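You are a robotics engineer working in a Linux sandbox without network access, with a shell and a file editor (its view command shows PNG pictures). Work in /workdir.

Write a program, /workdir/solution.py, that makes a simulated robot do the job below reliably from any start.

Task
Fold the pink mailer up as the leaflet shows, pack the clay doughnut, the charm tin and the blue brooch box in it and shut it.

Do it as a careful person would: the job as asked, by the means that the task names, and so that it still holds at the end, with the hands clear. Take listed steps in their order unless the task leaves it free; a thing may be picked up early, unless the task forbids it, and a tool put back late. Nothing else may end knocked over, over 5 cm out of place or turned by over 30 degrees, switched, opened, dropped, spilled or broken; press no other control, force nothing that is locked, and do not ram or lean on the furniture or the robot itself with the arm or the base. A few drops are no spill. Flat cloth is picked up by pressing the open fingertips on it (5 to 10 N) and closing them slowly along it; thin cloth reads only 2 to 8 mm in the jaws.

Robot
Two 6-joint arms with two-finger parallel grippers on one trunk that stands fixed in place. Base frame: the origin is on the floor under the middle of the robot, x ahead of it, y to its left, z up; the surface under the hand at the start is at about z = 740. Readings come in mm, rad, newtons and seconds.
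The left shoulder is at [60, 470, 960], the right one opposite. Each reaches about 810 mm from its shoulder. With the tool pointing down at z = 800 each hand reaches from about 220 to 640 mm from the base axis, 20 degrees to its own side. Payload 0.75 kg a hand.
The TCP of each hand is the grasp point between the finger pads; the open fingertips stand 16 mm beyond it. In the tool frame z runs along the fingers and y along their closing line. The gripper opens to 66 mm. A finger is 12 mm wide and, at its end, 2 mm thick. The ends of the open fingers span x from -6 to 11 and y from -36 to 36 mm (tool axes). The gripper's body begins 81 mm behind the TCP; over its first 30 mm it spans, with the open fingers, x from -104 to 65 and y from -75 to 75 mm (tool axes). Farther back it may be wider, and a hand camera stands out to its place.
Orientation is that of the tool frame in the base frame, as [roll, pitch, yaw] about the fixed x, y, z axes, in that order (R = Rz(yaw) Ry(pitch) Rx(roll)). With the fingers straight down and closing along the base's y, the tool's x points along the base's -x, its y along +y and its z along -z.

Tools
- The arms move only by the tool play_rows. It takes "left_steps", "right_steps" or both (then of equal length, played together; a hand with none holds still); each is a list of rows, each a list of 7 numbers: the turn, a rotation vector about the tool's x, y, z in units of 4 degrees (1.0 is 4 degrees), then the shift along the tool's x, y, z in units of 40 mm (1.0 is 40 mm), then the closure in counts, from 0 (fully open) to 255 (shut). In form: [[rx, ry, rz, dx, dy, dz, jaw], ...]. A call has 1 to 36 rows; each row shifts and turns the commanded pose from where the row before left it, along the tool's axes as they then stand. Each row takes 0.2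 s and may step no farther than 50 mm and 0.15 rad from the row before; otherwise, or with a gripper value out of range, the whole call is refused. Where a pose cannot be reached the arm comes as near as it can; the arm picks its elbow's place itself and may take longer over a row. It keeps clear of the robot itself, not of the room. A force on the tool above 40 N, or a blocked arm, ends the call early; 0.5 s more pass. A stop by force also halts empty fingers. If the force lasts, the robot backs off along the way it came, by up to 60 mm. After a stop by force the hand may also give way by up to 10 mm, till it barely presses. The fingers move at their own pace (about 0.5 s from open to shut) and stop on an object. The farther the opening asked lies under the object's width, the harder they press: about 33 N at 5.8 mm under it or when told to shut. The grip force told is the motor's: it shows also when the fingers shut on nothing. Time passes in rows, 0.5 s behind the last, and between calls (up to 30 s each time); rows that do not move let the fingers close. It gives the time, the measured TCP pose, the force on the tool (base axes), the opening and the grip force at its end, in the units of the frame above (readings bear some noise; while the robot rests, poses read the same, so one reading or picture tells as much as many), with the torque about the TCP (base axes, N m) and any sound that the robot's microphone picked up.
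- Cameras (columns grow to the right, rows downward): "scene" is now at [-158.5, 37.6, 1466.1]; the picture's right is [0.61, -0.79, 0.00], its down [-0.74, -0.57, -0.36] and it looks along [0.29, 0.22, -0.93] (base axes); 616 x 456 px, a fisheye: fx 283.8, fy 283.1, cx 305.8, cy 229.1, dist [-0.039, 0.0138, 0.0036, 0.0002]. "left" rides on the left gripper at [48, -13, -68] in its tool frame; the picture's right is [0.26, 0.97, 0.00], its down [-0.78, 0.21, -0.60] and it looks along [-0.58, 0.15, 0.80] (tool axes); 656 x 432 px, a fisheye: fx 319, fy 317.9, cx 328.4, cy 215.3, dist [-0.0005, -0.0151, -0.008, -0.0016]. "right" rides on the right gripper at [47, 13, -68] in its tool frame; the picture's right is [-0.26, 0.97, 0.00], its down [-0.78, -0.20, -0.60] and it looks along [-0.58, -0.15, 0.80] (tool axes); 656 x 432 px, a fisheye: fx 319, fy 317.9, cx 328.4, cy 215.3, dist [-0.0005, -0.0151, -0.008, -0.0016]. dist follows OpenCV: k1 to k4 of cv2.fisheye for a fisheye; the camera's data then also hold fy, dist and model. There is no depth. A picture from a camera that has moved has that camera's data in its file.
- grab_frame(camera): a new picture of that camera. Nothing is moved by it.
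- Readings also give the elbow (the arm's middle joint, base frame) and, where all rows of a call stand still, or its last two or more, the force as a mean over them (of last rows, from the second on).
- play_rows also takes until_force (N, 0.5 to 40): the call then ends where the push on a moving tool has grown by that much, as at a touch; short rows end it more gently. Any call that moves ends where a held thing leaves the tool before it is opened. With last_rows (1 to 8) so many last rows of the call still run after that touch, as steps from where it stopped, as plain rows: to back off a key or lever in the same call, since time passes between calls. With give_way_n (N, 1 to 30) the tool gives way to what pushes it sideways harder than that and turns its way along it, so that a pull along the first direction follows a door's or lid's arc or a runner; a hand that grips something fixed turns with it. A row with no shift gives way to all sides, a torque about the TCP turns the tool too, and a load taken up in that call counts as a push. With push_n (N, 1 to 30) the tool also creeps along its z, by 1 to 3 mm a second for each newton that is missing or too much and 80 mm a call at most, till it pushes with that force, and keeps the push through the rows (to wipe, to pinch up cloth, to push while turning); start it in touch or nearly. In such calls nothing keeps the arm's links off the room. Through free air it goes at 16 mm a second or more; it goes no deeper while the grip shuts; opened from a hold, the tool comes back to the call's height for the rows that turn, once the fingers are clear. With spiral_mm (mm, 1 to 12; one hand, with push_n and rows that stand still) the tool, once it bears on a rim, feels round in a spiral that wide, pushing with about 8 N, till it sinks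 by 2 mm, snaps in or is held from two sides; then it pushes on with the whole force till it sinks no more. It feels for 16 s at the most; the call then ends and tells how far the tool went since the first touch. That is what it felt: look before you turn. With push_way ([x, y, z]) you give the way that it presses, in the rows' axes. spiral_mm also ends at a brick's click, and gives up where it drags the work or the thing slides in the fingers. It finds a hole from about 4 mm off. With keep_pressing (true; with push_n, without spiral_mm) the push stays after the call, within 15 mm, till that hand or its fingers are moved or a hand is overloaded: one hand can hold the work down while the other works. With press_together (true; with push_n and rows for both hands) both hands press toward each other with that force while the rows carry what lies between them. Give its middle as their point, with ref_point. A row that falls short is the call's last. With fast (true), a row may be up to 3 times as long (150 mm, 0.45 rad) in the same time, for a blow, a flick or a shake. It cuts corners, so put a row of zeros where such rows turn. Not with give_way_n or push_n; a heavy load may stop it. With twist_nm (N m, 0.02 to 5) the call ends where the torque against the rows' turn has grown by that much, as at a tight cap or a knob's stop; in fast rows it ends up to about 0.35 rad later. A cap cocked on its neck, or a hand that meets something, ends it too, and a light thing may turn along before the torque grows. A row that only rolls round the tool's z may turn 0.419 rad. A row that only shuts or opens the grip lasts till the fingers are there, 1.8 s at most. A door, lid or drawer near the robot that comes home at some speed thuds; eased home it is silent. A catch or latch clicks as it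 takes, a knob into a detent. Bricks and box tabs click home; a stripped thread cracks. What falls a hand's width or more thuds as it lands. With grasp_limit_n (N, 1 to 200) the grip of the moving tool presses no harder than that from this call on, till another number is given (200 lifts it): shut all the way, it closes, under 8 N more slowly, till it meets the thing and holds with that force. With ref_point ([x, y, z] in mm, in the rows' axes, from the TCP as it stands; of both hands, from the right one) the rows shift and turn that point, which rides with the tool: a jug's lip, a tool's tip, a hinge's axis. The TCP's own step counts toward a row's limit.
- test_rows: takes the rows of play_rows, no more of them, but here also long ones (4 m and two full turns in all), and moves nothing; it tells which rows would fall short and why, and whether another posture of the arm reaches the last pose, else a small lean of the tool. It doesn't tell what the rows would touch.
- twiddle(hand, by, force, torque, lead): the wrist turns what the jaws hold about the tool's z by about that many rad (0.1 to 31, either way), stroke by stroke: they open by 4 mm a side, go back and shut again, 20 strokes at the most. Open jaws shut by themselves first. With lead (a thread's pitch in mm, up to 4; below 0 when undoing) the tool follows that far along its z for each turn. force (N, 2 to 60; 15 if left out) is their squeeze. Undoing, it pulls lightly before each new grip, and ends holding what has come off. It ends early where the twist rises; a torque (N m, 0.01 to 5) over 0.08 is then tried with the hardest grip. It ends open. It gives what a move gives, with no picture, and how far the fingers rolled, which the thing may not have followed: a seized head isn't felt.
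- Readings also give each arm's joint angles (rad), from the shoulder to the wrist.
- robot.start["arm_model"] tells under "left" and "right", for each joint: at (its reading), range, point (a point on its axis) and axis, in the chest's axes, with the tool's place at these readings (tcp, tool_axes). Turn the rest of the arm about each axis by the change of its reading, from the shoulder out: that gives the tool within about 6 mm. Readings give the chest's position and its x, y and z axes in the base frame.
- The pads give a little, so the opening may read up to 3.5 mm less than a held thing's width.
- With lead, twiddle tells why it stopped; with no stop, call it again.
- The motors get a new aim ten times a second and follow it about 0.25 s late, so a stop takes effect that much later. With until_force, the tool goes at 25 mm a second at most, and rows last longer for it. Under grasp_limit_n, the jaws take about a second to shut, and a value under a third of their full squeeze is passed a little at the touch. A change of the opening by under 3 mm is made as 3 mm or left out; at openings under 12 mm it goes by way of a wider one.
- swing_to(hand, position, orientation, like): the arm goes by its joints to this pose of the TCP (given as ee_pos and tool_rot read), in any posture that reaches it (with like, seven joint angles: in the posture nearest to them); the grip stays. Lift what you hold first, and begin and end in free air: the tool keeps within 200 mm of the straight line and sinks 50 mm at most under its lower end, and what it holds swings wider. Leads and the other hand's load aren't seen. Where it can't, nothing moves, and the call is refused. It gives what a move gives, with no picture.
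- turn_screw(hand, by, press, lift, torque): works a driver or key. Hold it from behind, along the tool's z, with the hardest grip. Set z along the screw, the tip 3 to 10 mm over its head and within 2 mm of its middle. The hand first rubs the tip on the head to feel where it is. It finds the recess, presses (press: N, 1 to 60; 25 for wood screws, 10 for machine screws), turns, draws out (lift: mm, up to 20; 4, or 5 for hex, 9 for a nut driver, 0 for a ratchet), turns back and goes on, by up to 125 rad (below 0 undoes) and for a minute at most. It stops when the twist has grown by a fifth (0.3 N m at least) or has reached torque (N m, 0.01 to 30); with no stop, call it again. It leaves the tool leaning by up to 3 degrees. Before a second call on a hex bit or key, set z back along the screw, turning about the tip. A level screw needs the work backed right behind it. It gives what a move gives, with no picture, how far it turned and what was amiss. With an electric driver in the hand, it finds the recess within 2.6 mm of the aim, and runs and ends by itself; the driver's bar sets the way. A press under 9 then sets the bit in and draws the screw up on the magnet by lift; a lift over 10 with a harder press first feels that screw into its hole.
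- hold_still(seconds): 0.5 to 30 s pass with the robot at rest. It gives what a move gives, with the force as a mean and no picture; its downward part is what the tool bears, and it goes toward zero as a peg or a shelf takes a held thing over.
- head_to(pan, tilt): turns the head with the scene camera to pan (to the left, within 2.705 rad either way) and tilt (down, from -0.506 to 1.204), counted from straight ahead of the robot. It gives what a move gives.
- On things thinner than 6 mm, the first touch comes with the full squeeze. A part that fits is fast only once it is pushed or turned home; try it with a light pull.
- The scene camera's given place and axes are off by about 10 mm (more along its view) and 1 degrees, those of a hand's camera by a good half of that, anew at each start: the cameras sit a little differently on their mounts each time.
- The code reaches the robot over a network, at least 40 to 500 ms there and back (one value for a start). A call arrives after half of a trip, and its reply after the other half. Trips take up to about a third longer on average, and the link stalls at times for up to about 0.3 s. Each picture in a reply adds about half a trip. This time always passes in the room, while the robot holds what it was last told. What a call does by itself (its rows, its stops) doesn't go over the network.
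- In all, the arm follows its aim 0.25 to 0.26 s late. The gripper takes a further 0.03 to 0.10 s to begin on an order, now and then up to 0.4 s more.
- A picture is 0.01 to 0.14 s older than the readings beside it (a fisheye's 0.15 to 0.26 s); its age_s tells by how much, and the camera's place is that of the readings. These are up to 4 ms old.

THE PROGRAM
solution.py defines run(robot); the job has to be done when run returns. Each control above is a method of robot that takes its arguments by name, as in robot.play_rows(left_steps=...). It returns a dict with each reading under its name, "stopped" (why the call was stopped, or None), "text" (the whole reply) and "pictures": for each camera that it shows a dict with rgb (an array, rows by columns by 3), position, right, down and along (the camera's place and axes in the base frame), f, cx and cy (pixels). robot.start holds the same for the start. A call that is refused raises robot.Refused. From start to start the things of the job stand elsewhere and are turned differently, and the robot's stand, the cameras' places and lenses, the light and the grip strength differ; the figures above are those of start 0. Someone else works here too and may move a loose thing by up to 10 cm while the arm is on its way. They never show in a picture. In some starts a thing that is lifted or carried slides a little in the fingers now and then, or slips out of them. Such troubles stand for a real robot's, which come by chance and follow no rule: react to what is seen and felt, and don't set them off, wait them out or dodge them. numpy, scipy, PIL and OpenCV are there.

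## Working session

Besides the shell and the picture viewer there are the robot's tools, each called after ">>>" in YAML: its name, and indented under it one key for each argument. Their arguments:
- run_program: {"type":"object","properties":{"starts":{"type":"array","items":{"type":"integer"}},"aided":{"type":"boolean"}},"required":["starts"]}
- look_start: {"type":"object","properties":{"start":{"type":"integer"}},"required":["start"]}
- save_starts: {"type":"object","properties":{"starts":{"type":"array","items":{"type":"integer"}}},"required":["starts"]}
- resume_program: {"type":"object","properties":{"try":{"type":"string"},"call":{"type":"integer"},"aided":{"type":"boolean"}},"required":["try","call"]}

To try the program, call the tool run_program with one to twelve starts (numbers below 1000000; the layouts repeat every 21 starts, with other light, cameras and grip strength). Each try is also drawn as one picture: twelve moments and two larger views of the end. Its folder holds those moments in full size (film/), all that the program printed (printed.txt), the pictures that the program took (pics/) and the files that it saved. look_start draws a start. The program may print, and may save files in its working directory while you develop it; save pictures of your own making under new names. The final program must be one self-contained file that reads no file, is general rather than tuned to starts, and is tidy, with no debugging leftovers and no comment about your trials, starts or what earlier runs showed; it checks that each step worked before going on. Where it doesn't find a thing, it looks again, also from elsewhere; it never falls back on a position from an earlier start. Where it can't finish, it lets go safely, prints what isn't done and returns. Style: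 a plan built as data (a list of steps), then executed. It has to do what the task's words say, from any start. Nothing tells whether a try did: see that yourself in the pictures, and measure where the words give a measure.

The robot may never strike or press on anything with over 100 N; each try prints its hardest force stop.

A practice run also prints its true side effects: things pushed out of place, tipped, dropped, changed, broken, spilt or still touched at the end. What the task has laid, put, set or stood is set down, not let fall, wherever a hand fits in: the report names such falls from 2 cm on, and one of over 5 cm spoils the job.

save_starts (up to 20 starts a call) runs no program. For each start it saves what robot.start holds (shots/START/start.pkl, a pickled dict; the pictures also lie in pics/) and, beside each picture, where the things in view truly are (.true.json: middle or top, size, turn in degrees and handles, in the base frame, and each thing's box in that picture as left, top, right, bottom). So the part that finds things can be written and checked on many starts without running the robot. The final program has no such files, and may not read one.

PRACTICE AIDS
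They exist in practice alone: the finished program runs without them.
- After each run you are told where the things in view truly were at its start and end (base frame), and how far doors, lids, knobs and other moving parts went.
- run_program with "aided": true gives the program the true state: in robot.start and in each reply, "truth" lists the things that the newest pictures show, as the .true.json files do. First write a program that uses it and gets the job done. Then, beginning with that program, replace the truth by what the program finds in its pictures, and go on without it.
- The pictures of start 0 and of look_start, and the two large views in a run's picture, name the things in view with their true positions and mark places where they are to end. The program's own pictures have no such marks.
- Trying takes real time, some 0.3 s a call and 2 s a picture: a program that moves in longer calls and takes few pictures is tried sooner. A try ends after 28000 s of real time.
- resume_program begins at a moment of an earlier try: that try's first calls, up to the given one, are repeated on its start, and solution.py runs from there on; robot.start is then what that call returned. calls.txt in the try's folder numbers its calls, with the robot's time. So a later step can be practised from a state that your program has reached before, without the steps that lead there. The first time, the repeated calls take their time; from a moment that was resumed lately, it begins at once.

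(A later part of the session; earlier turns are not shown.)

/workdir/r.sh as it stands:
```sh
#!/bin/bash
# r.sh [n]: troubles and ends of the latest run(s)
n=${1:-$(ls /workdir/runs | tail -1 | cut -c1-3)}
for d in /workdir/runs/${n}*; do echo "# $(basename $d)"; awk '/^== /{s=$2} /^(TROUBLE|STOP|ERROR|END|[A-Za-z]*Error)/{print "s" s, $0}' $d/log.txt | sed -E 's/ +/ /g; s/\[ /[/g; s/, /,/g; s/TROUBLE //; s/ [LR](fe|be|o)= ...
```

>>> run_program:
  starts: [22,23,24,25,26,27,28,41]
  aided: true

```text
start 22: the program ran to its end; ended at 1136 s after 625 calls; force stops 0; side effects: none; picture: runs/049_start22/film.png
truly, at the start (base frame, mm): pink mailer middle [271.0, 151.0, 741.0], turned -58.0 degrees; clay doughnut middle [618.0, -193.0, 749.0], turned 81.0 degrees; pink mailer inside top [274.0, 153.0, 743.0], turned -58.0 degrees; charm tin middle [485.0, -110.0, 750.0], turned 3.0 degrees; blue brooch box middle [559.0, 355.0, 750.0], turned -97.0 degrees; pink mailer right inner wall middle [363.0, 3.0, 741.0], turned to 0.0 degrees (shut 90.0, open 0.0); pink mailer right wall top middle [347.0, 28.0, 741.0], turned to 0.0 degrees (shut 90.0, open 0.0); pink mailer right front ear middle [259.0, 15.0, 741.0], turned to -0.0 degrees (shut 90.0, open 0.0); pink mailer right outer wall middle [332.0, 53.0, 741.0], turned to -0.0 degrees (shut 90.0, open 0.0); pink mailer left back ear middle [283.0, 287.0, 741.0], turned to 0.0 degrees (shut 90.0, open 0.0); pink mailer back wall middle [342.0, 195.0, 741.0], turned to -0.0 degrees (shut 90.0, open 0.0); pink mailer left lid wing middle [361.0, 320.0, 741.0], turned to 0.0 degrees (shut 90.0, open 0.0); pink mailer lid middle [411.0, 238.0, 741.0], turned to -0.0 degrees (shut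 90.0, open 0.0); pink mailer left outer wall middle [210.0, 249.0, 741.0], turned to -0.0 degrees (shut 90.0, open 0.0); pink mailer right back ear middle [398.0, 101.0, 741.0], turned to 0.0 degrees (shut 90.0, open 0.0); pink mailer tuck flap middle [477.0, 278.0, 741.0], turned to -0.0 degrees (shut 90.0, open 0.0)
truly, at the end (base frame, mm): pink mailer middle [248.0, 83.0, 741.0], turned -91.0 degrees; pink mailer inside top [252.0, 82.0, 743.0], turned -91.0 degrees; charm tin middle [233.0, 48.0, 753.0], turned 134.0 degrees; blue brooch box middle [232.0, 116.0, 753.0], turned -180.0 degrees; pink mailer left lid wing middle [250.0, 158.0, 819.0], turned to 94.7 degrees (shut 90.0, open 0.0); pink mailer left wall top middle [249.0, 168.0, 795.0], turned to 89.7 degrees (shut 90.0, open 0.0); pink mailer left inner wall middle [249.0, 164.0, 769.0], turned to 89.6 degrees (shut 90.0, open 0.0); pink mailer tuck flap middle [207.0, 83.0, 886.0], turned to -2.3 degrees (shut 90.0, open 0.0); pink mailer lid middle [263.0, 82.0, 832.0], turned to 45.7 degrees (shut 90.0, open 0.0); pink mailer back wall middle [304.0, 82.0, 768.0], turned to 91.2 degrees (shut 90.0, open 0.0); pink mailer front wall middle [191.0, 83.0, 768.0], turned to 90.1 degrees (shut 90.0, open 0.0)
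truly, parts that move: pink mailer right inner wall turns from 90 (shut) to 0 (open) degrees: 0 at the start, 0 to 109.3 on the way, 86.8 at the end; pink mailer right wall top turns from 90 (shut) to 0 (open) degrees: 0 at the start, -0.1 to 98.3 on the way, 92.5 at the end; pink mailer right front ear turns from 90 (shut) to 0 (open) degrees: -0 at the start, -6.7 to 153.5 on the way, 89.5 at the end; pink mailer right outer wall turns from 90 (shut) to 0 (open) degrees: -0 at the start, -0.1 to 90.5 on the way, 89.5 at the end; pink mailer left back ear turns from 90 (shut) to 0 (open) degrees: 0 at the start, -4.4 to 139.1 on the way, 89.5 at the end; pink mailer back wall turns from 90 (shut) to 0 (open) degrees: -0 at the start, -0 to 137.2 on the way, 91.2 at the end; pink mailer left lid wing turns from 90 (shut) to 0 (open) degrees: 0 at the start, 0 to 161.8 on the way, 94.7 at the end; pink mailer lid turns from 90 (shut) to 0 (open) degrees: -0 at the start, -1.4 to 79.3 on the way, 45.7 at the end

start 23: the program ran to its end; ended at 141 s after 105 calls; force stops 0; side effects: none; picture: runs/049_start23/film.png
truly, at the start (base frame, mm): pink mailer middle [320.0, 82.0, 741.0], turned -74.0 degrees; clay doughnut middle [543.0, -78.0, 749.0], turned -144.0 degrees; pink mailer inside top [324.0, 83.0, 743.0], turned -74.0 degrees; charm tin middle [456.0, -53.0, 750.0], turned -109.0 degrees; blue brooch box middle [542.0, 415.0, 750.0], turned 47.0 degrees; pink mailer right inner wall middle [367.0, -86.0, 741.0], turned to 0.0 degrees (shut 90.0, open 0.0); pink mailer right wall top middle [359.0, -58.0, 741.0], turned to 0.0 degrees (shut 90.0, open 0.0); pink mailer right outer wall middle [351.0, -29.0, 741.0], turned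 to -0.0 degrees (shut 90.0, open 0.0); pink mailer right front ear middle [271.0, -46.0, 741.0], turned to -0.0 degrees (shut 90.0, open 0.0); pink mailer right back ear middle [429.0, -2.0, 741.0], turned to 0.0 degrees (shut 90.0, open 0.0); pink mailer left lid wing middle [454.0, 219.0, 741.0], turned to 0.0 degrees (shut 90.0, open 0.0); pink mailer left back ear middle [369.0, 209.0, 741.0], turned to 0.0 degrees (shut 90.0, open 0.0); pink mailer front wall middle [241.0, 59.0, 741.0], turned to 0.0 degrees (shut 90.0, open 0.0); pink mailer back wall middle [400.0, 104.0, 741.0], turned to -0.0 degrees (shut 90.0, open 0.0); pink mailer left inner wall middle [273.0, 249.0, 741.0], turned to 0.0 degrees (shut 90.0, open 0.0); pink mailer right lid wing middle [506.0, 34.0, 741.0], turned to 0.0 degrees (shut 90.0, open 0.0)
truly, at the end (base frame, mm): pink mailer middle [320.0, 82.0, 741.0], turned -74.0 degrees; clay doughnut middle [543.0, -78.0, 749.0], turned -144.0 degrees; pink mailer inside top [324.0, 83.0, 743.0], turned -74.0 degrees; charm tin middle [456.0, -53.0, 750.0], turned -109.0 degrees; blue brooch box middle [542.0, 415.0, 750.0], turned 47.0 degrees; pink mailer left inner wall middle [273.0, 249.0, 741.0], turned to 0.0 degrees (shut 90.0, open 0.0); pink mailer left wall top middle [281.0, 221.0, 741.0], turned to 0.0 degrees (shut 90.0, open 0.0); pink mailer left outer wall middle [289.0, 192.0, 741.0], turned to -0.0 degrees (shut 90.0, open 0.0); pink mailer left back ear middle [369.0, 209.0, 741.0], turned to 0.0 degrees (shut 90.0, open 0.0); pink mailer left front ear middle [212.0, 165.0, 741.0], turned to -0.0 degrees (shut 90.0, open 0.0); pink mailer left lid wing middle [454.0, 219.0, 741.0], turned to 0.0 degrees (shut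 90.0, open 0.0); pink mailer back wall middle [400.0, 104.0, 741.0], turned to -0.0 degrees (shut 90.0, open 0.0); pink mailer right inner wall middle [367.0, -86.0, 741.0], turned to 0.0 degrees (shut 90.0, open 0.0); pink mailer front wall middle [241.0, 59.0, 741.0], turned to 0.0 degrees (shut 90.0, open 0.0); pink mailer lid middle [479.0, 126.0, 741.0], turned to -0.0 degrees (shut 90.0, open 0.0); pink mailer right front ear middle [271.0, -46.0, 741.0], turned to -0.0 degrees (shut 90.0, open 0.0)
truly, parts that move: pink mailer right inner wall turns from 90 (shut) to 0 (open) degrees: 0 at the start, 0 to 0 on the way, 0 at the end; pink mailer right wall top turns from 90 (shut) to 0 (open) degrees: 0 at the start, 0 to 0 on the way, 0 at the end; pink mailer right outer wall turns from 90 (shut) to 0 (open) degrees: -0 at the start, -0 to -0 on the way, -0 at the end; pink mailer right front ear turns from 90 (shut) to 0 (open) degrees: -0 at the start, -0 to -0 on the way, -0 at the end; pink mailer right back ear turns from 90 (shut) to 0 (open) degrees: 0 at the start, 0 to 0 on the way, 0 at the end; pink mailer left lid wing turns from 90 (shut) to 0 (open) degrees: 0 at the start, 0 to 0 on the way, 0 at the end; pink mailer left back ear turns from 90 (shut) to 0 (open) degrees: 0 at the start, 0 to 0 on the way, 0 at the end; pink mailer front wall turns from 90 (shut) to 0 (open) degrees: 0 at the start, 0 to 0 on the way, 0 at the end

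start 24: the program ran to its end; ended at 933 s after 503 calls; force stops 0; side effects: none; picture: runs/049_start24/film.png
truly, at the start (base frame, mm): pink mailer middle [303.0, 159.0, 741.0], turned -96.0 degrees; clay doughnut middle [434.0, -149.0, 749.0], turned 62.0 degrees; pink mailer inside top [307.0, 159.0, 743.0], turned -96.0 degrees; charm tin middle [576.0, 1.0, 750.0], turned 87.0 degrees; blue brooch box middle [511.0, 413.0, 750.0], turned 119.0 degrees; pink mailer right inner wall middle [283.0, -14.0, 741.0], turned to 0.0 degrees (shut 90.0, open 0.0); pink mailer right wall top middle [286.0, 15.0, 741.0], turned to 0.0 degrees (shut 90.0, open 0.0); pink mailer right outer wall middle [290.0, 45.0, 741.0], turned to -0.0 degrees (shut 90.0, open 0.0); pink mailer right back ear middle [372.0, 41.0, 741.0], turned to 0.0 degrees (shut 90.0, open 0.0); pink mailer right front ear middle [209.0, 60.0, 741.0], turned to -0.0 degrees (shut 90.0, open 0.0); pink mailer right lid wing middle [457.0, 45.0, 741.0], turned to 0.0 degrees (shut 90.0, open 0.0); pink mailer back wall middle [385.0, 150.0, 741.0], turned to -0.0 degrees (shut 90.0, open 0.0); pink mailer front wall middle [221.0, 169.0, 741.0], turned to 0.0 degrees (shut 90.0, open 0.0); pink mailer left back ear middle [396.0, 259.0, 741.0], turned to 0.0 degrees (shut 90.0, open 0.0); pink mailer left inner wall middle [322.0, 332.0, 741.0], turned to 0.0 degrees (shut 90.0, open 0.0); pink mailer left wall top middle [319.0, 303.0, 741.0], turned to 0.0 degrees (shut 90.0, open 0.0)
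truly, at the end (base frame, mm): pink mailer middle [366.0, 43.0, 741.0], turned -90.0 degrees; clay doughnut middle [393.0, 43.0, 752.0], turned -167.0 degrees; pink mailer inside top [370.0, 43.0, 743.0], turned -90.0 degrees; charm tin middle [321.0, -413.0, 750.0], turned -23.0 degrees; blue brooch box middle [511.0, 413.0, 750.0], turned 119.0 degrees; pink mailer left lid wing middle [402.0, 119.0, 850.0], turned to 92.6 degrees (shut 90.0, open 0.0); pink mailer left wall top middle [366.0, 128.0, 795.0], turned to 79.7 degrees (shut 90.0, open 0.0); pink mailer left outer wall middle [366.0, 131.0, 768.0], turned to 89.6 degrees (shut 90.0, open 0.0); pink mailer left inner wall middle [366.0, 124.0, 770.0], turned to 99.4 degrees (shut 90.0, open 0.0); pink mailer tuck flap middle [402.0, 43.0, 918.0], turned to 51.1 degrees (shut 90.0, open 0.0); pink mailer lid middle [421.0, 43.0, 849.0], turned to 1.4 degrees (shut 90.0, open 0.0); pink mailer front wall middle [310.0, 43.0, 768.0], turned to 89.5 degrees (shut 90.0, open 0.0); pink mailer right lid wing middle [402.0, -33.0, 850.0], turned to 93.1 degrees (shut 90.0, open 0.0); pink mailer right wall top middle [367.0, -42.0, 794.0], turned to 91.9 degrees (shut 90.0, open 0.0)
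truly, parts that move: pink mailer right inner wall turns from 90 (shut) to 0 (open) degrees: 0 at the start, 0 to 107.7 on the way, 87.3 at the end; pink mailer right wall top turns from 90 (shut) to 0 (open) degrees: 0 at the start, -0.1 to 98.4 on the way, 91.9 at the end; pink mailer right outer wall turns from 90 (shut) to 0 (open) degrees: -0 at the start, -0 to 90.5 on the way, 89.5 at the end; pink mailer right back ear turns from 90 (shut) to 0 (open) degrees: 0 at the start, -0.9 to 163.7 on the way, 89.5 at the end; pink mailer right front ear turns from 90 (shut) to 0 (open) degrees: -0 at the start, -4.8 to 152.8 on the way, 89.5 at the end; pink mailer right lid wing turns from 90 (shut) to 0 (open) degrees: 0 at the start, -1.5 to 158.7 on the way, 93.1 at the end; pink mailer back wall turns from 90 (shut) to 0 (open) degrees: -0 at the start, -0 to 138.6 on the way, 90.1 at the end; pink mailer front wall turns from 90 (shut) to 0 (open) degrees: 0 at the start, 0 to 138.2 on the way, 89.5 at the end

start 25: the program ran to its end; ended at 189 s after 123 calls; force stops 0; side effects: none; picture: runs/049_start25/film.png
truly, at the start (base frame, mm): pink mailer middle [251.0, 25.0, 741.0], turned -75.0 degrees; clay doughnut middle [471.0, -120.0, 749.0], turned 95.0 degrees; pink mailer inside top [255.0, 26.0, 743.0], turned -75.0 degrees; charm tin middle [536.0, -97.0, 750.0], turned 2.0 degrees; blue brooch box middle [314.0, 311.0, 750.0], turned 79.0 degrees; pink mailer left lid wing middle [386.0, 161.0, 741.0], turned to 0.0 degrees (shut 90.0, open 0.0); pink mailer right inner wall middle [296.0, -143.0, 741.0], turned to 0.0 degrees (shut 90.0, open 0.0); pink mailer left back ear middle [302.0, 152.0, 741.0], turned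 to 0.0 degrees (shut 90.0, open 0.0); pink mailer right wall top middle [288.0, -115.0, 741.0], turned to 0.0 degrees (shut 90.0, open 0.0); pink mailer tuck flap middle [485.0, 88.0, 741.0], turned to -0.0 degrees (shut 90.0, open 0.0); pink mailer right outer wall middle [280.0, -86.0, 741.0], turned to -0.0 degrees (shut 90.0, open 0.0); pink mailer right back ear middle [358.0, -60.0, 741.0], turned to 0.0 degrees (shut 90.0, open 0.0); pink mailer lid middle [410.0, 68.0, 741.0], turned to -0.0 degrees (shut 90.0, open 0.0); pink mailer right front ear middle [200.0, -101.0, 741.0], turned to -0.0 degrees (shut 90.0, open 0.0); mailer leaflet middle [738.0, 207.0, 873.0], turned -91.0 degrees; pink mailer right lid wing middle [436.0, -25.0, 741.0], turned to 0.0 degrees (shut 90.0, open 0.0)
truly, at the end (base frame, mm): pink mailer middle [251.0, 25.0, 741.0], turned -75.0 degrees; clay doughnut middle [422.0, -451.0, 749.0], turned 50.0 degrees; pink mailer inside top [255.0, 26.0, 743.0], turned -75.0 degrees; charm tin middle [536.0, -97.0, 750.0], turned 2.0 degrees; blue brooch box middle [314.0, 311.0, 750.0], turned 79.0 degrees; pink mailer left inner wall middle [206.0, 194.0, 741.0], turned to 0.0 degrees (shut 90.0, open 0.0); pink mailer left wall top middle [214.0, 165.0, 741.0], turned to 0.0 degrees (shut 90.0, open 0.0); pink mailer left back ear middle [302.0, 152.0, 741.0], turned to 0.0 degrees (shut 90.0, open 0.0); pink mailer right inner wall middle [296.0, -143.0, 741.0], turned to 0.0 degrees (shut 90.0, open 0.0); pink mailer left lid wing middle [386.0, 161.0, 741.0], turned to 0.0 degrees (shut 90.0, open 0.0); pink mailer left outer wall middle [221.0, 137.0, 741.0], turned to -0.0 degrees (shut 90.0, open 0.0); pink mailer right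 wall top middle [288.0, -115.0, 741.0], turned to 0.0 degrees (shut 90.0, open 0.0); pink mailer right front ear middle [200.0, -101.0, 741.0], turned to -0.0 degrees (shut 90.0, open 0.0); pink mailer left front ear middle [144.0, 110.0, 741.0], turned to -0.0 degrees (shut 90.0, open 0.0); pink mailer right outer wall middle [280.0, -86.0, 741.0], turned to -0.0 degrees (shut 90.0, open 0.0); pink mailer right back ear middle [358.0, -60.0, 741.0], turned to 0.0 degrees (shut 90.0, open 0.0)
truly, parts that move: pink mailer left lid wing turns from 90 (shut) to 0 (open) degrees: 0 at the start, 0 to 0 on the way, 0 at the end; pink mailer right inner wall turns from 90 (shut) to 0 (open) degrees: 0 at the start, 0 to 0 on the way, 0 at the end; pink mailer left back ear turns from 90 (shut) to 0 (open) degrees: 0 at the start, 0 to 0 on the way, 0 at the end; pink mailer right wall top turns from 90 (shut) to 0 (open) degrees: 0 at the start, 0 to 0 on the way, 0 at the end; pink mailer tuck flap turns from 90 (shut) to 0 (open) degrees: -0 at the start, -0 to -0 on the way, -0 at the end; pink mailer right outer wall turns from 90 (shut) to 0 (open) degrees: -0 at the start, -0 to -0 on the way, -0 at the end; pink mailer right back ear turns from 90 (shut) to 0 (open) degrees: 0 at the start, 0 to 0 on the way, 0 at the end; pink mailer lid turns from 90 (shut) to 0 (open) degrees: -0 at the start, -0 to -0 on the way, -0 at the end

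start 26: the program ran to its end; ended at 746 s after 387 calls; force stops 0; side effects: none; picture: runs/049_start26/film.png
truly, at the start (base frame, mm): pink mailer middle [332.0, 218.0, 741.0], turned -110.0 degrees; clay doughnut middle [335.0, -42.0, 749.0], turned -122.0 degrees; pink mailer inside top [336.0, 217.0, 743.0], turned -110.0 degrees; charm tin middle [563.0, -137.0, 750.0], turned 35.0 degrees; blue brooch box middle [532.0, 422.0, 750.0], turned -123.0 degrees; pink mailer left wall top middle [383.0, 354.0, 741.0], turned to 0.0 degrees (shut 90.0, open 0.0); pink mailer left outer wall middle [372.0, 326.0, 741.0], turned to -0.0 degrees (shut 90.0, open 0.0); pink mailer left back ear middle [447.0, 292.0, 741.0], turned to 0.0 degrees (shut 90.0, open 0.0); pink mailer left inner wall middle [393.0, 381.0, 741.0], turned to 0.0 degrees (shut 90.0, open 0.0); pink mailer left front ear middle [294.0, 349.0, 741.0], turned to -0.0 degrees (shut 90.0, open 0.0); pink mailer left lid wing middle [521.0, 250.0, 741.0], turned to 0.0 degrees (shut 90.0, open 0.0); pink mailer back wall middle [410.0, 189.0, 741.0], turned to -0.0 degrees (shut 90.0, open 0.0); pink mailer front wall middle [255.0, 247.0, 741.0], turned to 0.0 degrees (shut 90.0, open 0.0); pink mailer lid middle [486.0, 160.0, 741.0], turned to -0.0 degrees (shut 90.0, open 0.0); pink mailer right inner wall middle [271.0, 55.0, 741.0], turned to 0.0 degrees (shut 90.0, open 0.0); pink mailer right wall top middle [281.0, 82.0, 741.0], turned to 0.0 degrees (shut 90.0, open 0.0)
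truly, at the end (base frame, mm): pink mailer middle [368.0, -22.0, 741.0], turned -86.0 degrees; clay doughnut middle [422.0, -401.0, 749.0], turned -172.0 degrees; pink mailer inside top [372.0, -22.0, 743.0], turned -86.0 degrees; charm tin middle [326.0, -404.0, 750.0], turned -15.0 degrees; blue brooch box middle [532.0, 422.0, 750.0], turned -123.0 degrees; pink mailer right inner wall middle [379.0, -196.0, 743.0], turned to 0.2 degrees (shut 90.0, open 0.0); pink mailer right wall top middle [377.0, -167.0, 742.0], turned to 0.5 degrees (shut 90.0, open 0.0); pink mailer right lid wing middle [451.0, -113.0, 849.0], turned to 1.1 degrees (shut 90.0, open 0.0); pink mailer right outer wall middle [375.0, -137.0, 742.0], turned to 0.8 degrees (shut 90.0, open 0.0); pink mailer left wall top middle [359.0, 101.0, 786.0], turned to 11.0 degrees (shut 90.0, open 0.0); pink mailer left inner wall middle [360.0, 85.0, 807.0], turned to 71.5 degrees (shut 90.0, open 0.0); pink mailer right back ear middle [411.0, -108.0, 771.0], turned to 81.6 degrees (shut 90.0, open 0.0); pink mailer left lid wing middle [438.0, 79.0, 849.0], turned to 0.0 degrees (shut 90.0, open 0.0); pink mailer left outer wall middle [360.0, 83.0, 762.0], turned to 50.6 degrees (shut 90.0, open 0.0); pink mailer left front ear middle [327.0, 61.0, 769.0], turned to 89.5 degrees (shut 90.0, open 0.0); pink mailer tuck flap middle [460.0, -16.0, 923.0], turned to -0.0 degrees (shut 90.0, open 0.0)
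truly, parts that move: pink mailer left wall top turns from 90 (shut) to 0 (open) degrees: 0 at the start, -5.2 to 70.7 on the way, 11 at the end; pink mailer left outer wall turns from 90 (shut) to 0 (open) degrees: -0 at the start, -3 to 90.3 on the way, 50.6 at the end; pink mailer left back ear turns from 90 (shut) to 0 (open) degrees: 0 at the start, -3.1 to 139.4 on the way, 81.6 at the end; pink mailer left inner wall turns from 90 (shut) to 0 (open) degrees: 0 at the start, 0 to 124.4 on the way, 71.5 at the end; pink mailer left front ear turns from 90 (shut) to 0 (open) degrees: -0 at the start, -8.2 to 153 on the way, 89.5 at the end; pink mailer left lid wing turns from 90 (shut) to 0 (open) degrees: 0 at the start, 0 to 0 on the way, 0 at the end; pink mailer back wall turns from 90 (shut) to 0 (open) degrees: -0 at the start, -0 to 136.7 on the way, 79.3 at the end; pink mailer front wall turns from 90 (shut) to 0 (open) degrees: 0 at the start, 0 to 140 on the way, 83.4 at the end

start 27: the program ran to its end; ended at 1303 s after 745 calls; force stops 1, the hardest at 40 N; side effects: none; picture: runs/049_start27/film.png
truly, at the start (base frame, mm): pink mailer middle [287.0, 189.0, 741.0], turned -90.0 degrees; clay doughnut middle [476.0, -88.0, 749.0], turned 107.0 degrees; pink mailer inside top [291.0, 189.0, 743.0], turned -90.0 degrees; charm tin middle [467.0, 17.0, 750.0], turned 7.0 degrees; blue brooch box middle [553.0, 336.0, 750.0], turned 100.0 degrees; pink mailer right inner wall middle [288.0, 15.0, 741.0], turned to 0.0 degrees (shut 90.0, open 0.0); pink mailer right wall top middle [287.0, 44.0, 741.0], turned to 0.0 degrees (shut 90.0, open 0.0); pink mailer left back ear middle [368.0, 299.0, 741.0], turned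 to 0.0 degrees (shut 90.0, open 0.0); pink mailer right back ear middle [369.0, 79.0, 741.0], turned to 0.0 degrees (shut 90.0, open 0.0); pink mailer right outer wall middle [287.0, 74.0, 741.0], turned to -0.0 degrees (shut 90.0, open 0.0); pink mailer left outer wall middle [286.0, 304.0, 741.0], turned to -0.0 degrees (shut 90.0, open 0.0); pink mailer left wall top middle [286.0, 334.0, 741.0], turned to 0.0 degrees (shut 90.0, open 0.0); pink mailer left inner wall middle [286.0, 363.0, 741.0], turned to 0.0 degrees (shut 90.0, open 0.0); pink mailer left lid wing middle [452.0, 286.0, 741.0], turned to 0.0 degrees (shut 90.0, open 0.0); pink mailer right lid wing middle [453.0, 93.0, 741.0], turned to 0.0 degrees (shut 90.0, open 0.0); pink mailer back wall middle [370.0, 189.0, 741.0], turned to -0.0 degrees (shut 90.0, open 0.0)
truly, at the end (base frame, mm): pink mailer middle [310.0, 54.0, 741.0], turned -79.0 degrees; charm tin middle [285.0, 15.0, 753.0], turned 173.0 degrees; blue brooch box middle [273.0, 87.0, 753.0], turned -169.0 degrees; pink mailer left lid wing middle [294.0, 129.0, 811.0], turned to 91.4 degrees (shut 90.0, open 0.0); pink mailer left wall top middle [294.0, 138.0, 794.0], turned to 92.4 degrees (shut 90.0, open 0.0); pink mailer left outer wall middle [294.0, 141.0, 768.0], turned to 89.5 degrees (shut 90.0, open 0.0); pink mailer left inner wall middle [295.0, 134.0, 768.0], turned to 86.8 degrees (shut 90.0, open 0.0); pink mailer tuck flap middle [255.0, 43.0, 850.0], turned to 52.3 degrees (shut 90.0, open 0.0); pink mailer lid middle [320.0, 56.0, 826.0], turned to 53.8 degrees (shut 90.0, open 0.0); pink mailer right wall top middle [326.0, -30.0, 794.0], turned to 92.0 degrees (shut 90.0, open 0.0); pink mailer front wall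 middle [255.0, 43.0, 768.0], turned to 90.9 degrees (shut 90.0, open 0.0); pink mailer right inner wall middle [325.0, -26.0, 768.0], turned to 87.2 degrees (shut 90.0, open 0.0)
truly, parts that move: pink mailer right inner wall turns from 90 (shut) to 0 (open) degrees: 0 at the start, 0 to 106.9 on the way, 87.2 at the end; pink mailer right wall top turns from 90 (shut) to 0 (open) degrees: 0 at the start, -0.1 to 98.9 on the way, 92 at the end; pink mailer left back ear turns from 90 (shut) to 0 (open) degrees: 0 at the start, -6.4 to 143.9 on the way, 89.5 at the end; pink mailer right back ear turns from 90 (shut) to 0 (open) degrees: 0 at the start, -0.8 to 163.3 on the way, 89.5 at the end; pink mailer right outer wall turns from 90 (shut) to 0 (open) degrees: -0 at the start, -0.1 to 90.5 on the way, 89.5 at the end; pink mailer left outer wall turns from 90 (shut) to 0 (open) degrees: -0 at the start, -3.3 to 90.5 on the way, 89.5 at the end; pink mailer left wall top turns from 90 (shut) to 0 (open) degrees: 0 at the start, 0 to 99.1 on the way, 92.4 at the end; pink mailer left inner wall turns from 90 (shut) to 0 (open) degrees: 0 at the start, -0.1 to 108.8 on the way, 86.8 at the end

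start 28: the program ran to its end; ended at 234 s after 125 calls; force stops 0; side effects: none; picture: runs/049_start28/film.png
truly, at the start (base frame, mm): pink mailer middle [321.0, 183.0, 741.0], turned -93.0 degrees; clay doughnut middle [599.0, -123.0, 749.0], turned -114.0 degrees; pink mailer inside top [325.0, 183.0, 743.0], turned -93.0 degrees; charm tin middle [499.0, -17.0, 750.0], turned -116.0 degrees; blue brooch box middle [597.0, 349.0, 750.0], turned 179.0 degrees; pink mailer left back ear middle [408.0, 288.0, 741.0], turned to 0.0 degrees (shut 90.0, open 0.0); pink mailer left outer wall middle [327.0, 298.0, 741.0], turned to -0.0 degrees (shut 90.0, open 0.0); pink mailer left wall top middle [329.0, 328.0, 741.0], turned to 0.0 degrees (shut 90.0, open 0.0); pink mailer left inner wall middle [330.0, 357.0, 741.0], turned to 0.0 degrees (shut 90.0, open 0.0); pink mailer left front ear middle [245.0, 297.0, 741.0], turned to -0.0 degrees (shut 90.0, open 0.0); pink mailer left lid wing middle [491.0, 270.0, 741.0], turned to 0.0 degrees (shut 90.0, open 0.0); pink mailer back wall middle [404.0, 178.0, 741.0], turned to -0.0 degrees (shut 90.0, open 0.0); pink mailer lid middle [485.0, 174.0, 741.0], turned to -0.0 degrees (shut 90.0, open 0.0); pink mailer front wall middle [238.0, 188.0, 741.0], turned to 0.0 degrees (shut 90.0, open 0.0); pink mailer tuck flap middle [562.0, 170.0, 741.0], turned to -0.0 degrees (shut 90.0, open 0.0); pink mailer right back ear middle [396.0, 69.0, 741.0], turned to 0.0 degrees (shut 90.0, open 0.0)
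truly, at the end (base frame, mm): pink mailer middle [321.0, 183.0, 741.0], turned -93.0 degrees; clay doughnut middle [423.0, -396.0, 749.0], turned -133.0 degrees; pink mailer inside top [325.0, 183.0, 743.0], turned -93.0 degrees; charm tin middle [415.0, -39.0, 750.0], turned -116.0 degrees; blue brooch box middle [597.0, 349.0, 750.0], turned 179.0 degrees; pink mailer left inner wall middle [330.0, 357.0, 741.0], turned to 0.0 degrees (shut 90.0, open 0.0); pink mailer left front ear middle [245.0, 297.0, 741.0], turned to -0.0 degrees (shut 90.0, open 0.0); pink mailer left wall top middle [329.0, 328.0, 741.0], turned to 0.0 degrees (shut 90.0, open 0.0); pink mailer left outer wall middle [327.0, 298.0, 741.0], turned to -0.0 degrees (shut 90.0, open 0.0); pink mailer left back ear middle [408.0, 288.0, 741.0], turned to 0.0 degrees (shut 90.0, open 0.0); pink mailer front wall middle [238.0, 188.0, 741.0], turned to 0.0 degrees (shut 90.0, open 0.0); pink mailer back wall middle [404.0, 178.0, 741.0], turned to -0.0 degrees (shut 90.0, open 0.0); pink mailer left lid wing middle [491.0, 270.0, 741.0], turned to 0.0 degrees (shut 90.0, open 0.0); pink mailer right front ear middle [233.0, 78.0, 741.0], turned to -0.0 degrees (shut 90.0, open 0.0); pink mailer lid middle [485.0, 174.0, 741.0], turned to -0.0 degrees (shut 90.0, open 0.0); pink mailer right outer wall middle [314.0, 68.0, 741.0], turned to -0.0 degrees (shut 90.0, open 0.0)
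truly, parts that move: pink mailer left back ear turns from 90 (shut) to 0 (open) degrees: 0 at the start, 0 to 0 on the way, 0 at the end; pink mailer left outer wall turns from 90 (shut) to 0 (open) degrees: -0 at the start, -0 to -0 on the way, -0 at the end; pink mailer left wall top turns from 90 (shut) to 0 (open) degrees: 0 at the start, 0 to 0 on the way, 0 at the end; pink mailer left inner wall turns from 90 (shut) to 0 (open) degrees: 0 at the start, 0 to 0 on the way, 0 at the end; pink mailer left front ear turns from 90 (shut) to 0 (open) degrees: -0 at the start, -0 to -0 on the way, -0 at the end; pink mailer left lid wing turns from 90 (shut) to 0 (open) degrees: 0 at the start, 0 to 0 on the way, 0 at the end; pink mailer back wall turns from 90 (shut) to 0 (open) degrees: -0 at the start, -0 to -0 on the way, -0 at the end; pink mailer lid turns from 90 (shut) to 0 (open) degrees: -0 at the start, -0 to -0 on the way, -0 at the end

start 41: the program ran to its end; ended at 1015 s after 572 calls; force stops 0; side effects: none; picture: runs/049_start41/film.png
truly, at the start (base frame, mm): pink mailer middle [327.0, 283.0, 741.0], turned -103.0 degrees; clay doughnut middle [481.0, -114.0, 749.0], turned 54.0 degrees; pink mailer inside top [331.0, 282.0, 743.0], turned -103.0 degrees; charm tin middle [531.0, 20.0, 750.0], turned -35.0 degrees; blue brooch box middle [549.0, 101.0, 750.0], turned -83.0 degrees; pink mailer back wall middle [408.0, 265.0, 741.0], turned to -0.0 degrees (shut 90.0, open 0.0); pink mailer left outer wall middle [352.0, 395.0, 741.0], turned to -0.0 degrees (shut 90.0, open 0.0); pink mailer right inner wall middle [288.0, 113.0, 741.0], turned to 0.0 degrees (shut 90.0, open 0.0); pink mailer front wall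 middle [246.0, 302.0, 741.0], turned to 0.0 degrees (shut 90.0, open 0.0); pink mailer left back ear middle [431.0, 372.0, 741.0], turned to 0.0 degrees (shut 90.0, open 0.0); pink mailer left wall top middle [359.0, 425.0, 741.0], turned to 0.0 degrees (shut 90.0, open 0.0); pink mailer left front ear middle [272.0, 408.0, 741.0], turned to -0.0 degrees (shut 90.0, open 0.0); pink mailer right wall top middle [294.0, 142.0, 741.0], turned to 0.0 degrees (shut 90.0, open 0.0); pink mailer left inner wall middle [366.0, 453.0, 741.0], turned to 0.0 degrees (shut 90.0, open 0.0); pink mailer right back ear middle [382.0, 158.0, 741.0], turned to 0.0 degrees (shut 90.0, open 0.0); pink mailer right outer wall middle [301.0, 171.0, 741.0], turned to -0.0 degrees (shut 90.0, open 0.0)
truly, at the end (base frame, mm): pink mailer left wall top middle [375.0, 133.0, 794.0], turned to 92.5 degrees (shut 90.0, open 0.0); pink mailer right wall top middle [380.0, -38.0, 794.0], turned to 91.8 degrees (shut 90.0, open 0.0); pink mailer left outer wall middle [375.0, 136.0, 768.0], turned to 89.5 degrees (shut 90.0, open 0.0); pink mailer left inner wall middle [375.0, 129.0, 768.0], turned to 86.7 degrees (shut 90.0, open 0.0); pink mailer right outer wall middle [380.0, -41.0, 768.0], turned to 89.5 degrees (shut 90.0, open 0.0); pink mailer left lid wing middle [376.0, 123.0, 773.0], turned to 94.0 degrees (shut 90.0, open 0.0); pink mailer right inner wall middle [380.0, -34.0, 768.0], turned to 87.4 degrees (shut 90.0, open 0.0); pink mailer right lid wing middle [380.0, -28.0, 773.0], turned to 94.5 degrees (shut 90.0, open 0.0); pink mailer lid middle [378.0, 47.0, 792.0], turned to 91.2 degrees (shut 90.0, open 0.0); pink mailer front wall middle [321.0, 46.0, 768.0], turned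 to 89.2 degrees (shut 90.0, open 0.0); pink mailer back wall middle [434.0, 49.0, 768.0], turned to 91.2 degrees (shut 90.0, open 0.0); mailer leaflet middle [746.0, 308.0, 873.0], turned -85.0 degrees
truly, parts that move: pink mailer back wall turns from 90 (shut) to 0 (open) degrees: -0 at the start, -0 to 138.6 on the way, 91.2 at the end; pink mailer left outer wall turns from 90 (shut) to 0 (open) degrees: -0 at the start, -4.7 to 90.5 on the way, 89.5 at the end; pink mailer right inner wall turns from 90 (shut) to 0 (open) degrees: 0 at the start, 0 to 108.1 on the way, 87.4 at the end; pink mailer front wall turns from 90 (shut) to 0 (open) degrees: 0 at the start, 0 to 140.1 on the way, 89.2 at the end; pink mailer left back ear turns from 90 (shut) to 0 (open) degrees: 0 at the start, -6 to 139.8 on the way, 89.5 at the end; pink mailer left wall top turns from 90 (shut) to 0 (open) degrees: 0 at the start, 0 to 94 on the way, 92.5 at the end; pink mailer left front ear turns from 90 (shut) to 0 (open) degrees: -0 at the start, -8.8 to 156.6 on the way, 89.5 at the end; pink mailer right wall top turns from 90 (shut) to 0 (open) degrees: 0 at the start, -0.1 to 98.2 on the way, 91.8 at the end
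```

```bash
cd /workdir && ./r.sh
```

```text
# 049_start22
s26 517 shut_lid:40 the mailer has been moved | M[261,41,741]a12 front=90 back=91 lid=45 tuck=-4 Lw=95 Lt=90 Rw=93 Rt=92 Ri=87
s26 551 shut_lid:31 a pose was out of reach | M[255,41,742]a13 front=90 back=91 lid=75 tuck=-23 Lw=95 Lt=90 Li=90 Rw=93 Rt=92 Ri=87
s26 583 shut_lid:31 a pose was out of reach | M[247,39,742]a9 front=90 back=91 lid=72 tuck=-15 Lw=95 Lt=90 Li=90 Rw=93 Rt=92 Ri=87
s26 617 shut_lid:31 a pose was out of reach | M[262,71,742]a-6 front=90 back=91 lid=79 tuck=-30 Lw=95 Lt=90 Li=90 Rw=93 Rt=92 Ri=87
s26 END t1136 M[248,83,741]a-1 front=90 back=91 lid=46 tuck=-2 Lw=95 Lt=90 Li=90 Rw=93 clay do[20,20,12]t0 charm t[-20,-25,13]t0 blue br[-36,40,13]t0 real 1226 cpu 53
# 049_start23
s2 39 look_closely:6 the charm tin is not where it was | M[320,82,741]a16 
s2 59 look_closely:6 the charm tin is not where it was | M[320,82,741]a16 
s2 79 look_closely:6 the charm tin is not where it was | M[320,82,741]a16 
s2 99 look_closely:6 the charm tin is not where it was | M[320,82,741]a16 
s2 END t141 M[320,82,741]a16 clay do[172,-217,9]t0 charm t[95,-169,10]t0 blue br[306,257,10]t0 real 111 cpu 15
# 049_start24
s24 447 look_closely:6 the charm tin is not where it was | M[366,43,741]a0 front=90 lid=1 tuck=51 Lw=93 Rw=93 Rt=92 Ri=87
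s24 464 look_closely:6 the charm tin is not where it was | M[366,43,741]a0 front=90 lid=1 tuck=51 Lw=93 Rw=93 Rt=92 Ri=87
s24 481 look_closely:6 the charm tin is not where it was | M[366,43,741]a0 front=90 lid=1 tuck=51 Lw=93 Rw=93 Rt=92 Ri=87
s24 498 look_closely:6 the charm tin is not where it was | M[366,43,741]a0 front=90 lid=1 tuck=51 Lw=93 Rw=93 Rt=92 Ri=87
s24 END t933 M[366,43,741]a0 front=90 lid=1 tuck=51 Lw=93 Rw=93 Rt=92 clay do[24,-7,12]t0 charm t[-56,-461,10]t0 blue br[149,360,10]t0 real 990 cpu 39
# 049_start25
s2 59 look_closely:6 the charm tin is not where it was | M[251,25,741]a15 
s2 77 look_closely:6 the charm tin is not where it was | M[251,25,741]a15 
s2 97 look_closely:6 the charm tin is not where it was | M[251,25,741]a15 
s2 117 look_closely:6 the charm tin is not where it was | M[251,25,741]a15 
s2 END t189 M[251,25,741]a15 clay do[52,-506,9]t0 charm t[251,-192,10]t0 blue br[139,258,10]t0 real 132 cpu 17
# 049_start26
s13 301 lock_side:23 the tabs of the left wall have not clicked home | M[369,-16,741]a3 Lbe=88 Lo=54 Lt=39 Li=67 Rfe=91 Rbe=84 Rw=1 Ro=1
s13 327 roll_over:20 the left inner wall does not go down behind the ears | M[368,-17,741]a3 front=92 Lbe=92 Lo=80 Li=124 Rfe=94 Rbe=84 Rw=1 Ro=1
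s13 353 roll_over:20 the left inner wall does not go down behind the ears | M[367,-19,742]a4 front=92 Lbe=95 Lo=79 Li=122 Rfe=99 Rw=1 Ro=1
s13 379 roll_over:20 the left inner wall does not go down behind the ears | M[368,-22,741]a4 front=91 Lbe=87 Lo=70 Lt=9 Li=91 Rfe=101 Rbe=93 Rw=1 Ro=1
s13 END t746 M[368,-22,741]a4 Lo=51 Lt=11 Li=72 Rbe=82 Rw=1 Ro=1 clay do[31,-379,9]t0 charm t[-64,-377,10]t0 blue br[186,436,10]t0 real 707 cpu 37
# 049_start27
s4 168 raise_wall:34 a move was stopped: stopped in row 4 (left hand): the force on the tool passed its limit at 40 N (the readings are from after the stop); the commanded pose is now the measured one | M[370,-
s4 STOP 168 a move was stopped: stopped in row 4 (left hand): the force on the tool passed its limit at 40 N (the readings are from after the stop); the commanded pose is now the measured one
s26 596 shut_lid:41 the lid does not stay shut | M[355,54,741]a4 front=91 lid=53 tuck=54 Lw=92 Lt=92 Li=87 Rw=94 Rt=92 Ri=87
s26 644 shut_lid:41 the lid does not stay shut | M[339,56,741]a7 front=91 lid=54 tuck=52 Lw=92 Lt=92 Li=87 Rw=94 Rt=92 Ri=87
s26 690 shut_lid:41 the lid does not stay shut | M[324,56,741]a8 front=91 lid=54 tuck=52 Lw=91 Lt=92 Li=87 Rw=94 Rt=92 Ri=87
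s26 736 shut_lid:41 the lid does not stay shut | M[310,54,741]a11 front=91 lid=54 tuck=52 Lw=91 Lt=92 Li=87 Rw=94 Rt=92 Ri=87
s26 END t1303 M[310,54,741]a11 front=91 lid=54 tuck=52 Lw=91 Lt=92 Li=87 Rw=94 Rt=92 Ri=87 clay do[66,-3,12]t0 charm t[-37,-28,13]t0 blue br[-36,44,13]t0 real 1333 cpu 58
# 049_start28
s2 59 look_closely:6 the charm tin is not where it was | M[321,183,741]a-3 
s2 79 look_closely:6 the charm tin is not where it was | M[321,183,741]a-3 
s2 99 look_closely:6 the charm tin is not where it was | M[321,183,741]a-3 
s2 119 look_closely:6 the charm tin is not where it was | M[321,183,741]a-3 
s2 END t234 M[321,183,741]a-3 clay do[134,-564,9]t0 charm t[103,-208,10]t0 blue br[259,190,10]t0 real 153 cpu 16
# 049_start41
s24 477 look_closely:6 the charm tin is not where it was | M[374,43,741]a2 front=90 lid=2 tuck=51 Lw=94 Lt=92 Li=87 Rw=94 Rt=92 Ri=87
s26 END t1012 M[378,47,741]a2 front=89 back=91 lid=91 Lw=94 Lt=92 Li=87 Rw=94 Rt=92 Ri=87 clay do[33,-4,12]t0 charm t[-16,-35,13]t0 blue br[-19,21,13]t0 real 1076 cpu 53
```

```bash
cd /workdir; cat dev/pic.py; cat src/c_vision.py | sed -n 1,60p; for s in 23 24 25 28 41; do grep -h "FIND.*look_cl.*charm" runs/049_start$s/log.txt | head -4; done
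```

```text
"""pic.py rundir out cols scale call...: montage of recorded pictures"""
import sys,pickle,cv2,numpy as np
R={r[0]:r for r in pickle.load(open(sys.argv[1]+'/rec.pkl','rb'))}; cols,sc=int(sys.argv[3]),float(sys.argv[4]); ims=[]
if len(sys.argv)==5: print([(n,r[2]['camera'][0]) for n,r in R.items() if r[1]=='grab_frame']); sys.exit()
for n in sys.argv[5:]:
    for c,p in R[int(n)][3]['pictures'].items():
        im=cv2.imdecode(p['rgb'],1)[...,::-1]
        if c!='scene': im=im[::-1,::-1]
        im=cv2.resize(im,(int(656*sc),int(432*sc)),interpolation=cv2.INTER_AREA if sc<1 else cv2.INTER_CUBIC); cv2.putText(im,n+c,(3,14),0,0.5,(0,255,255),1); ims.append(im)
while len(ims)%cols: ims.append(ims[0]*0)
cv2.imwrite(sys.argv[2],np.vstack([np.hstack(ims[i:i+cols]) for i in range(0,len(ims),cols)]))
# ---------------------------------------------------------------- pictures

class Picture:
    """A fisheye picture with its lens model."""

    def __init__(self, data):
        self.rgb = cv2.GaussianBlur(np.asarray(data["rgb"], np.float32), (0, 0), 0.8)
        self.focal = np.array([data["f"], data["fy"]])
        self.centre = np.array([data["cx"], data["cy"]])
        self.dist = np.r_[np.asarray(data["dist"])[::-1], 1]
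        u, _, v = np.linalg.svd(np.c_[data["right"], data["down"], data["along"]])
        self.told = pose(data["position"], u @ v)

    def project(self, eye, points):
        p = carry(inverse(eye), points)
        radius = np.hypot(p[..., 0], p[..., 1]) + 1e-9
        angle = np.arctan2(radius, p[..., 2])
        bent = angle * np.polyval(self.dist, np.minimum(angle, 1.3) ** 2)
        return self.centre + self.focal * p[..., :2] * (bent / radius)[..., None]

    def rays(self, eye, pixels):
        p = (np.asarray(pixels, float) - self.centre) / self.focal
        bent = angle = np.linalg.norm(p, axis=-1, keepdims=True) + 1e-9
        for _ in range(8):
            angle = bent / np.polyval(self.dist, np.minimum(angle, 1.3) ** 2)
        return np.concatenate([np.sin(angle) * p / bent, np.cos(angle)], -1) @ eye[:3, :3].T

    def sample(self, pixels):
        return sample(self.rgb, pixels)

    def across(self, eye, points, tangents, outward):
        """Where edge points lie in the picture, and the picture's direction across the edge."""
        pixels = self.project(eye, points)
        across = unit((self.project(eye, points + 0.5 * tangents) - pixels)[:, ::-1] * (1, -1))
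        sign = ((self.project(eye, points + 0.5 * outward) - pixels) * across).sum(1)
        return pixels, across * np.where(sign < 0, -1, 1)[:, None]


def sample(layers, pixels):
    if not len(pixels):
        return np.zeros((*pixels.shape[:2], layers.shape[2]))
    return cv2.remap(layers, pixels.astype(np.float32), None, cv2.INTER_LINEAR)


def rose(rgb):
    """How far a colour leans to magenta; about zero for wood and for all greys."""
    return rgb @ np.array([0.67, -1, 0.33], np.float32)


def pinkness(rgb):
    return rose(rgb) / (rgb.max(-1) + 1)


def find_blank_edges(picture, eye, points, normals, reach):
    pixels, across = picture.across(eye, points, np.cross(Z, normals), normals)
    steps = np.arange(-reach - 4, reach + 4.01, 0.5)
    strip = picture.sample(pixels[:, None] + across[:, None] * steps[:, None])
    pink, light, tint = pinkness(strip), strip.max(-1), rose(strip)
    lit = light > 0.4 * np.percentile(light, 90)
    if lit.sum() < 100:
FIND 37 look_closely:4 charm t c3.0 true [456.0, -53.0, 750.0] -109.0 0 [-3.  1.] -71 0.50;
FIND 37 look_closely:5 charm t c1.5 true [456.0, -53.0, 750.0] -109.0 0 [-1.5  4. ] -71 0.74;
FIND 39 look_closely:4 charm t c3.0 true [456.0, -53.0, 750.0] -109.0 0
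FIND 57 look_closely:4 charm t c3.0 true [456.0, -53.0, 750.0] -109.0 0 [-3.  4.] -71 0.50;
FIND 56 look_closely:4 charm t c3.0 true [576.0, 1.0, 750.0] 87.0 0 [-2.  7.] -87 0.80;
FIND 56 look_closely:5 charm t c1.5 true [576.0, 1.0, 750.0] 87.0 0 [-0.5  7. ] -87 0.88;
FIND 58 look_closely:4 charm t c3.0 true [576.0, 1.0, 750.0] 87.0 0 [-0.5  7. ] -87 0.78;
FIND 58 look_closely:5 charm t c1.5 true [576.0, 1.0, 750.0] 87.0 0 [-0.5  7. ] -87 0.87;
FIND 57 look_closely:4 charm t c3.0 true [536.0, -97.0, 750.0] 2.0 0 [-8.  0.] -2 0.44;
FIND 57 look_closely:5 charm t c1.5 true [536.0, -97.0, 750.0] 2.0 0 [-8.  0.] -2 0.52;
FIND 59 look_closely:4 charm t c3.0 true [536.0, -97.0, 750.0] 2.0 0
FIND 77 look_closely:4 charm t c3.0 true [536.0, -97.0, 750.0] 2.0 0
FIND 57 look_closely:4 charm t c3.0 true [499.0, -17.0, 750.0] -116.0 0 [ -1. -10.] -64 0.77;
FIND 57 look_closely:5 charm t c1.5 true [499.0, -17.0, 750.0] -116.0 0 [  0.5 -10. ] -64 0.85;
FIND 59 look_closely:4 charm t c3.0 true [415.0, -39.0, 750.0] -116.0 0
FIND 77 look_closely:4 charm t c3.0 true [415.0, -39.0, 750.0] -116.0 0 [ 2. -9.] -64 0.44;
FIND 60 look_closely:4 charm t c3.0 true [531.0, 20.0, 750.0] -35.0 0 [-9.  8.] 35 0.80;
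FIND 60 look_closely:5 charm t c1.5 true [531.0, 20.0, 750.0] -35.0 0 [-9.   9.5] 35 0.87;
FIND 62 look_closely:4 charm t c3.0 true [531.0, 20.0, 750.0] -35.0 0 [-9.   6.5] 35 0.79;
FIND 62 look_closely:5 charm t c1.5 true [531.0, 20.0, 750.0] -35.0 0 [-7.5  8. ] 35 0.87;
```

```bash
cd /workdir && cat > dev/pics.py <<'P'
"""pics.py out cols scale dir:call ..."""
import sys,pickle,cv2,numpy as np
out,cols,sc=sys.argv[1],int(sys.argv[2]),float(sys.argv[3]); I=[]; C={}
for a in sys.argv[4:]:
    d,cs=a.split(':')
    if d not in C: C[d]={r[0]:r for r in pickle.load(open(f'/workdir/runs/{d}/rec.pkl','rb'))}
    for c in cs.split(','):
        for cam,p in C[d][int(c)][3]['pictures'].items():
            im=cv2.imdecode(p['rgb'],1)[...,::-1]
            if cam!='scene': im=im[::-1,::-1]
            im=cv2.resize(np.ascontiguousarray(im),(int(656*sc),int(432*sc)),interpolation=cv2.INTER_AREA); cv2.putText(im,f'{d[9:]}:{c}',(3,14),0,0.5,(0,255,255),1); I.append(im)
I+=[I[0]*0]*(-len(I)%cols)
cv2.imwrite(out,np.vstack([np.hstack(I[i:i+cols]) for i in range(0,len(I),cols)]))
P
python3 dev/pics.py /tmp/a.png 3 0.62 049_start23:39 049_start24:447 049_start25:59 049_start28:59,79 049_start41:477
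```

```text
(no output)
```

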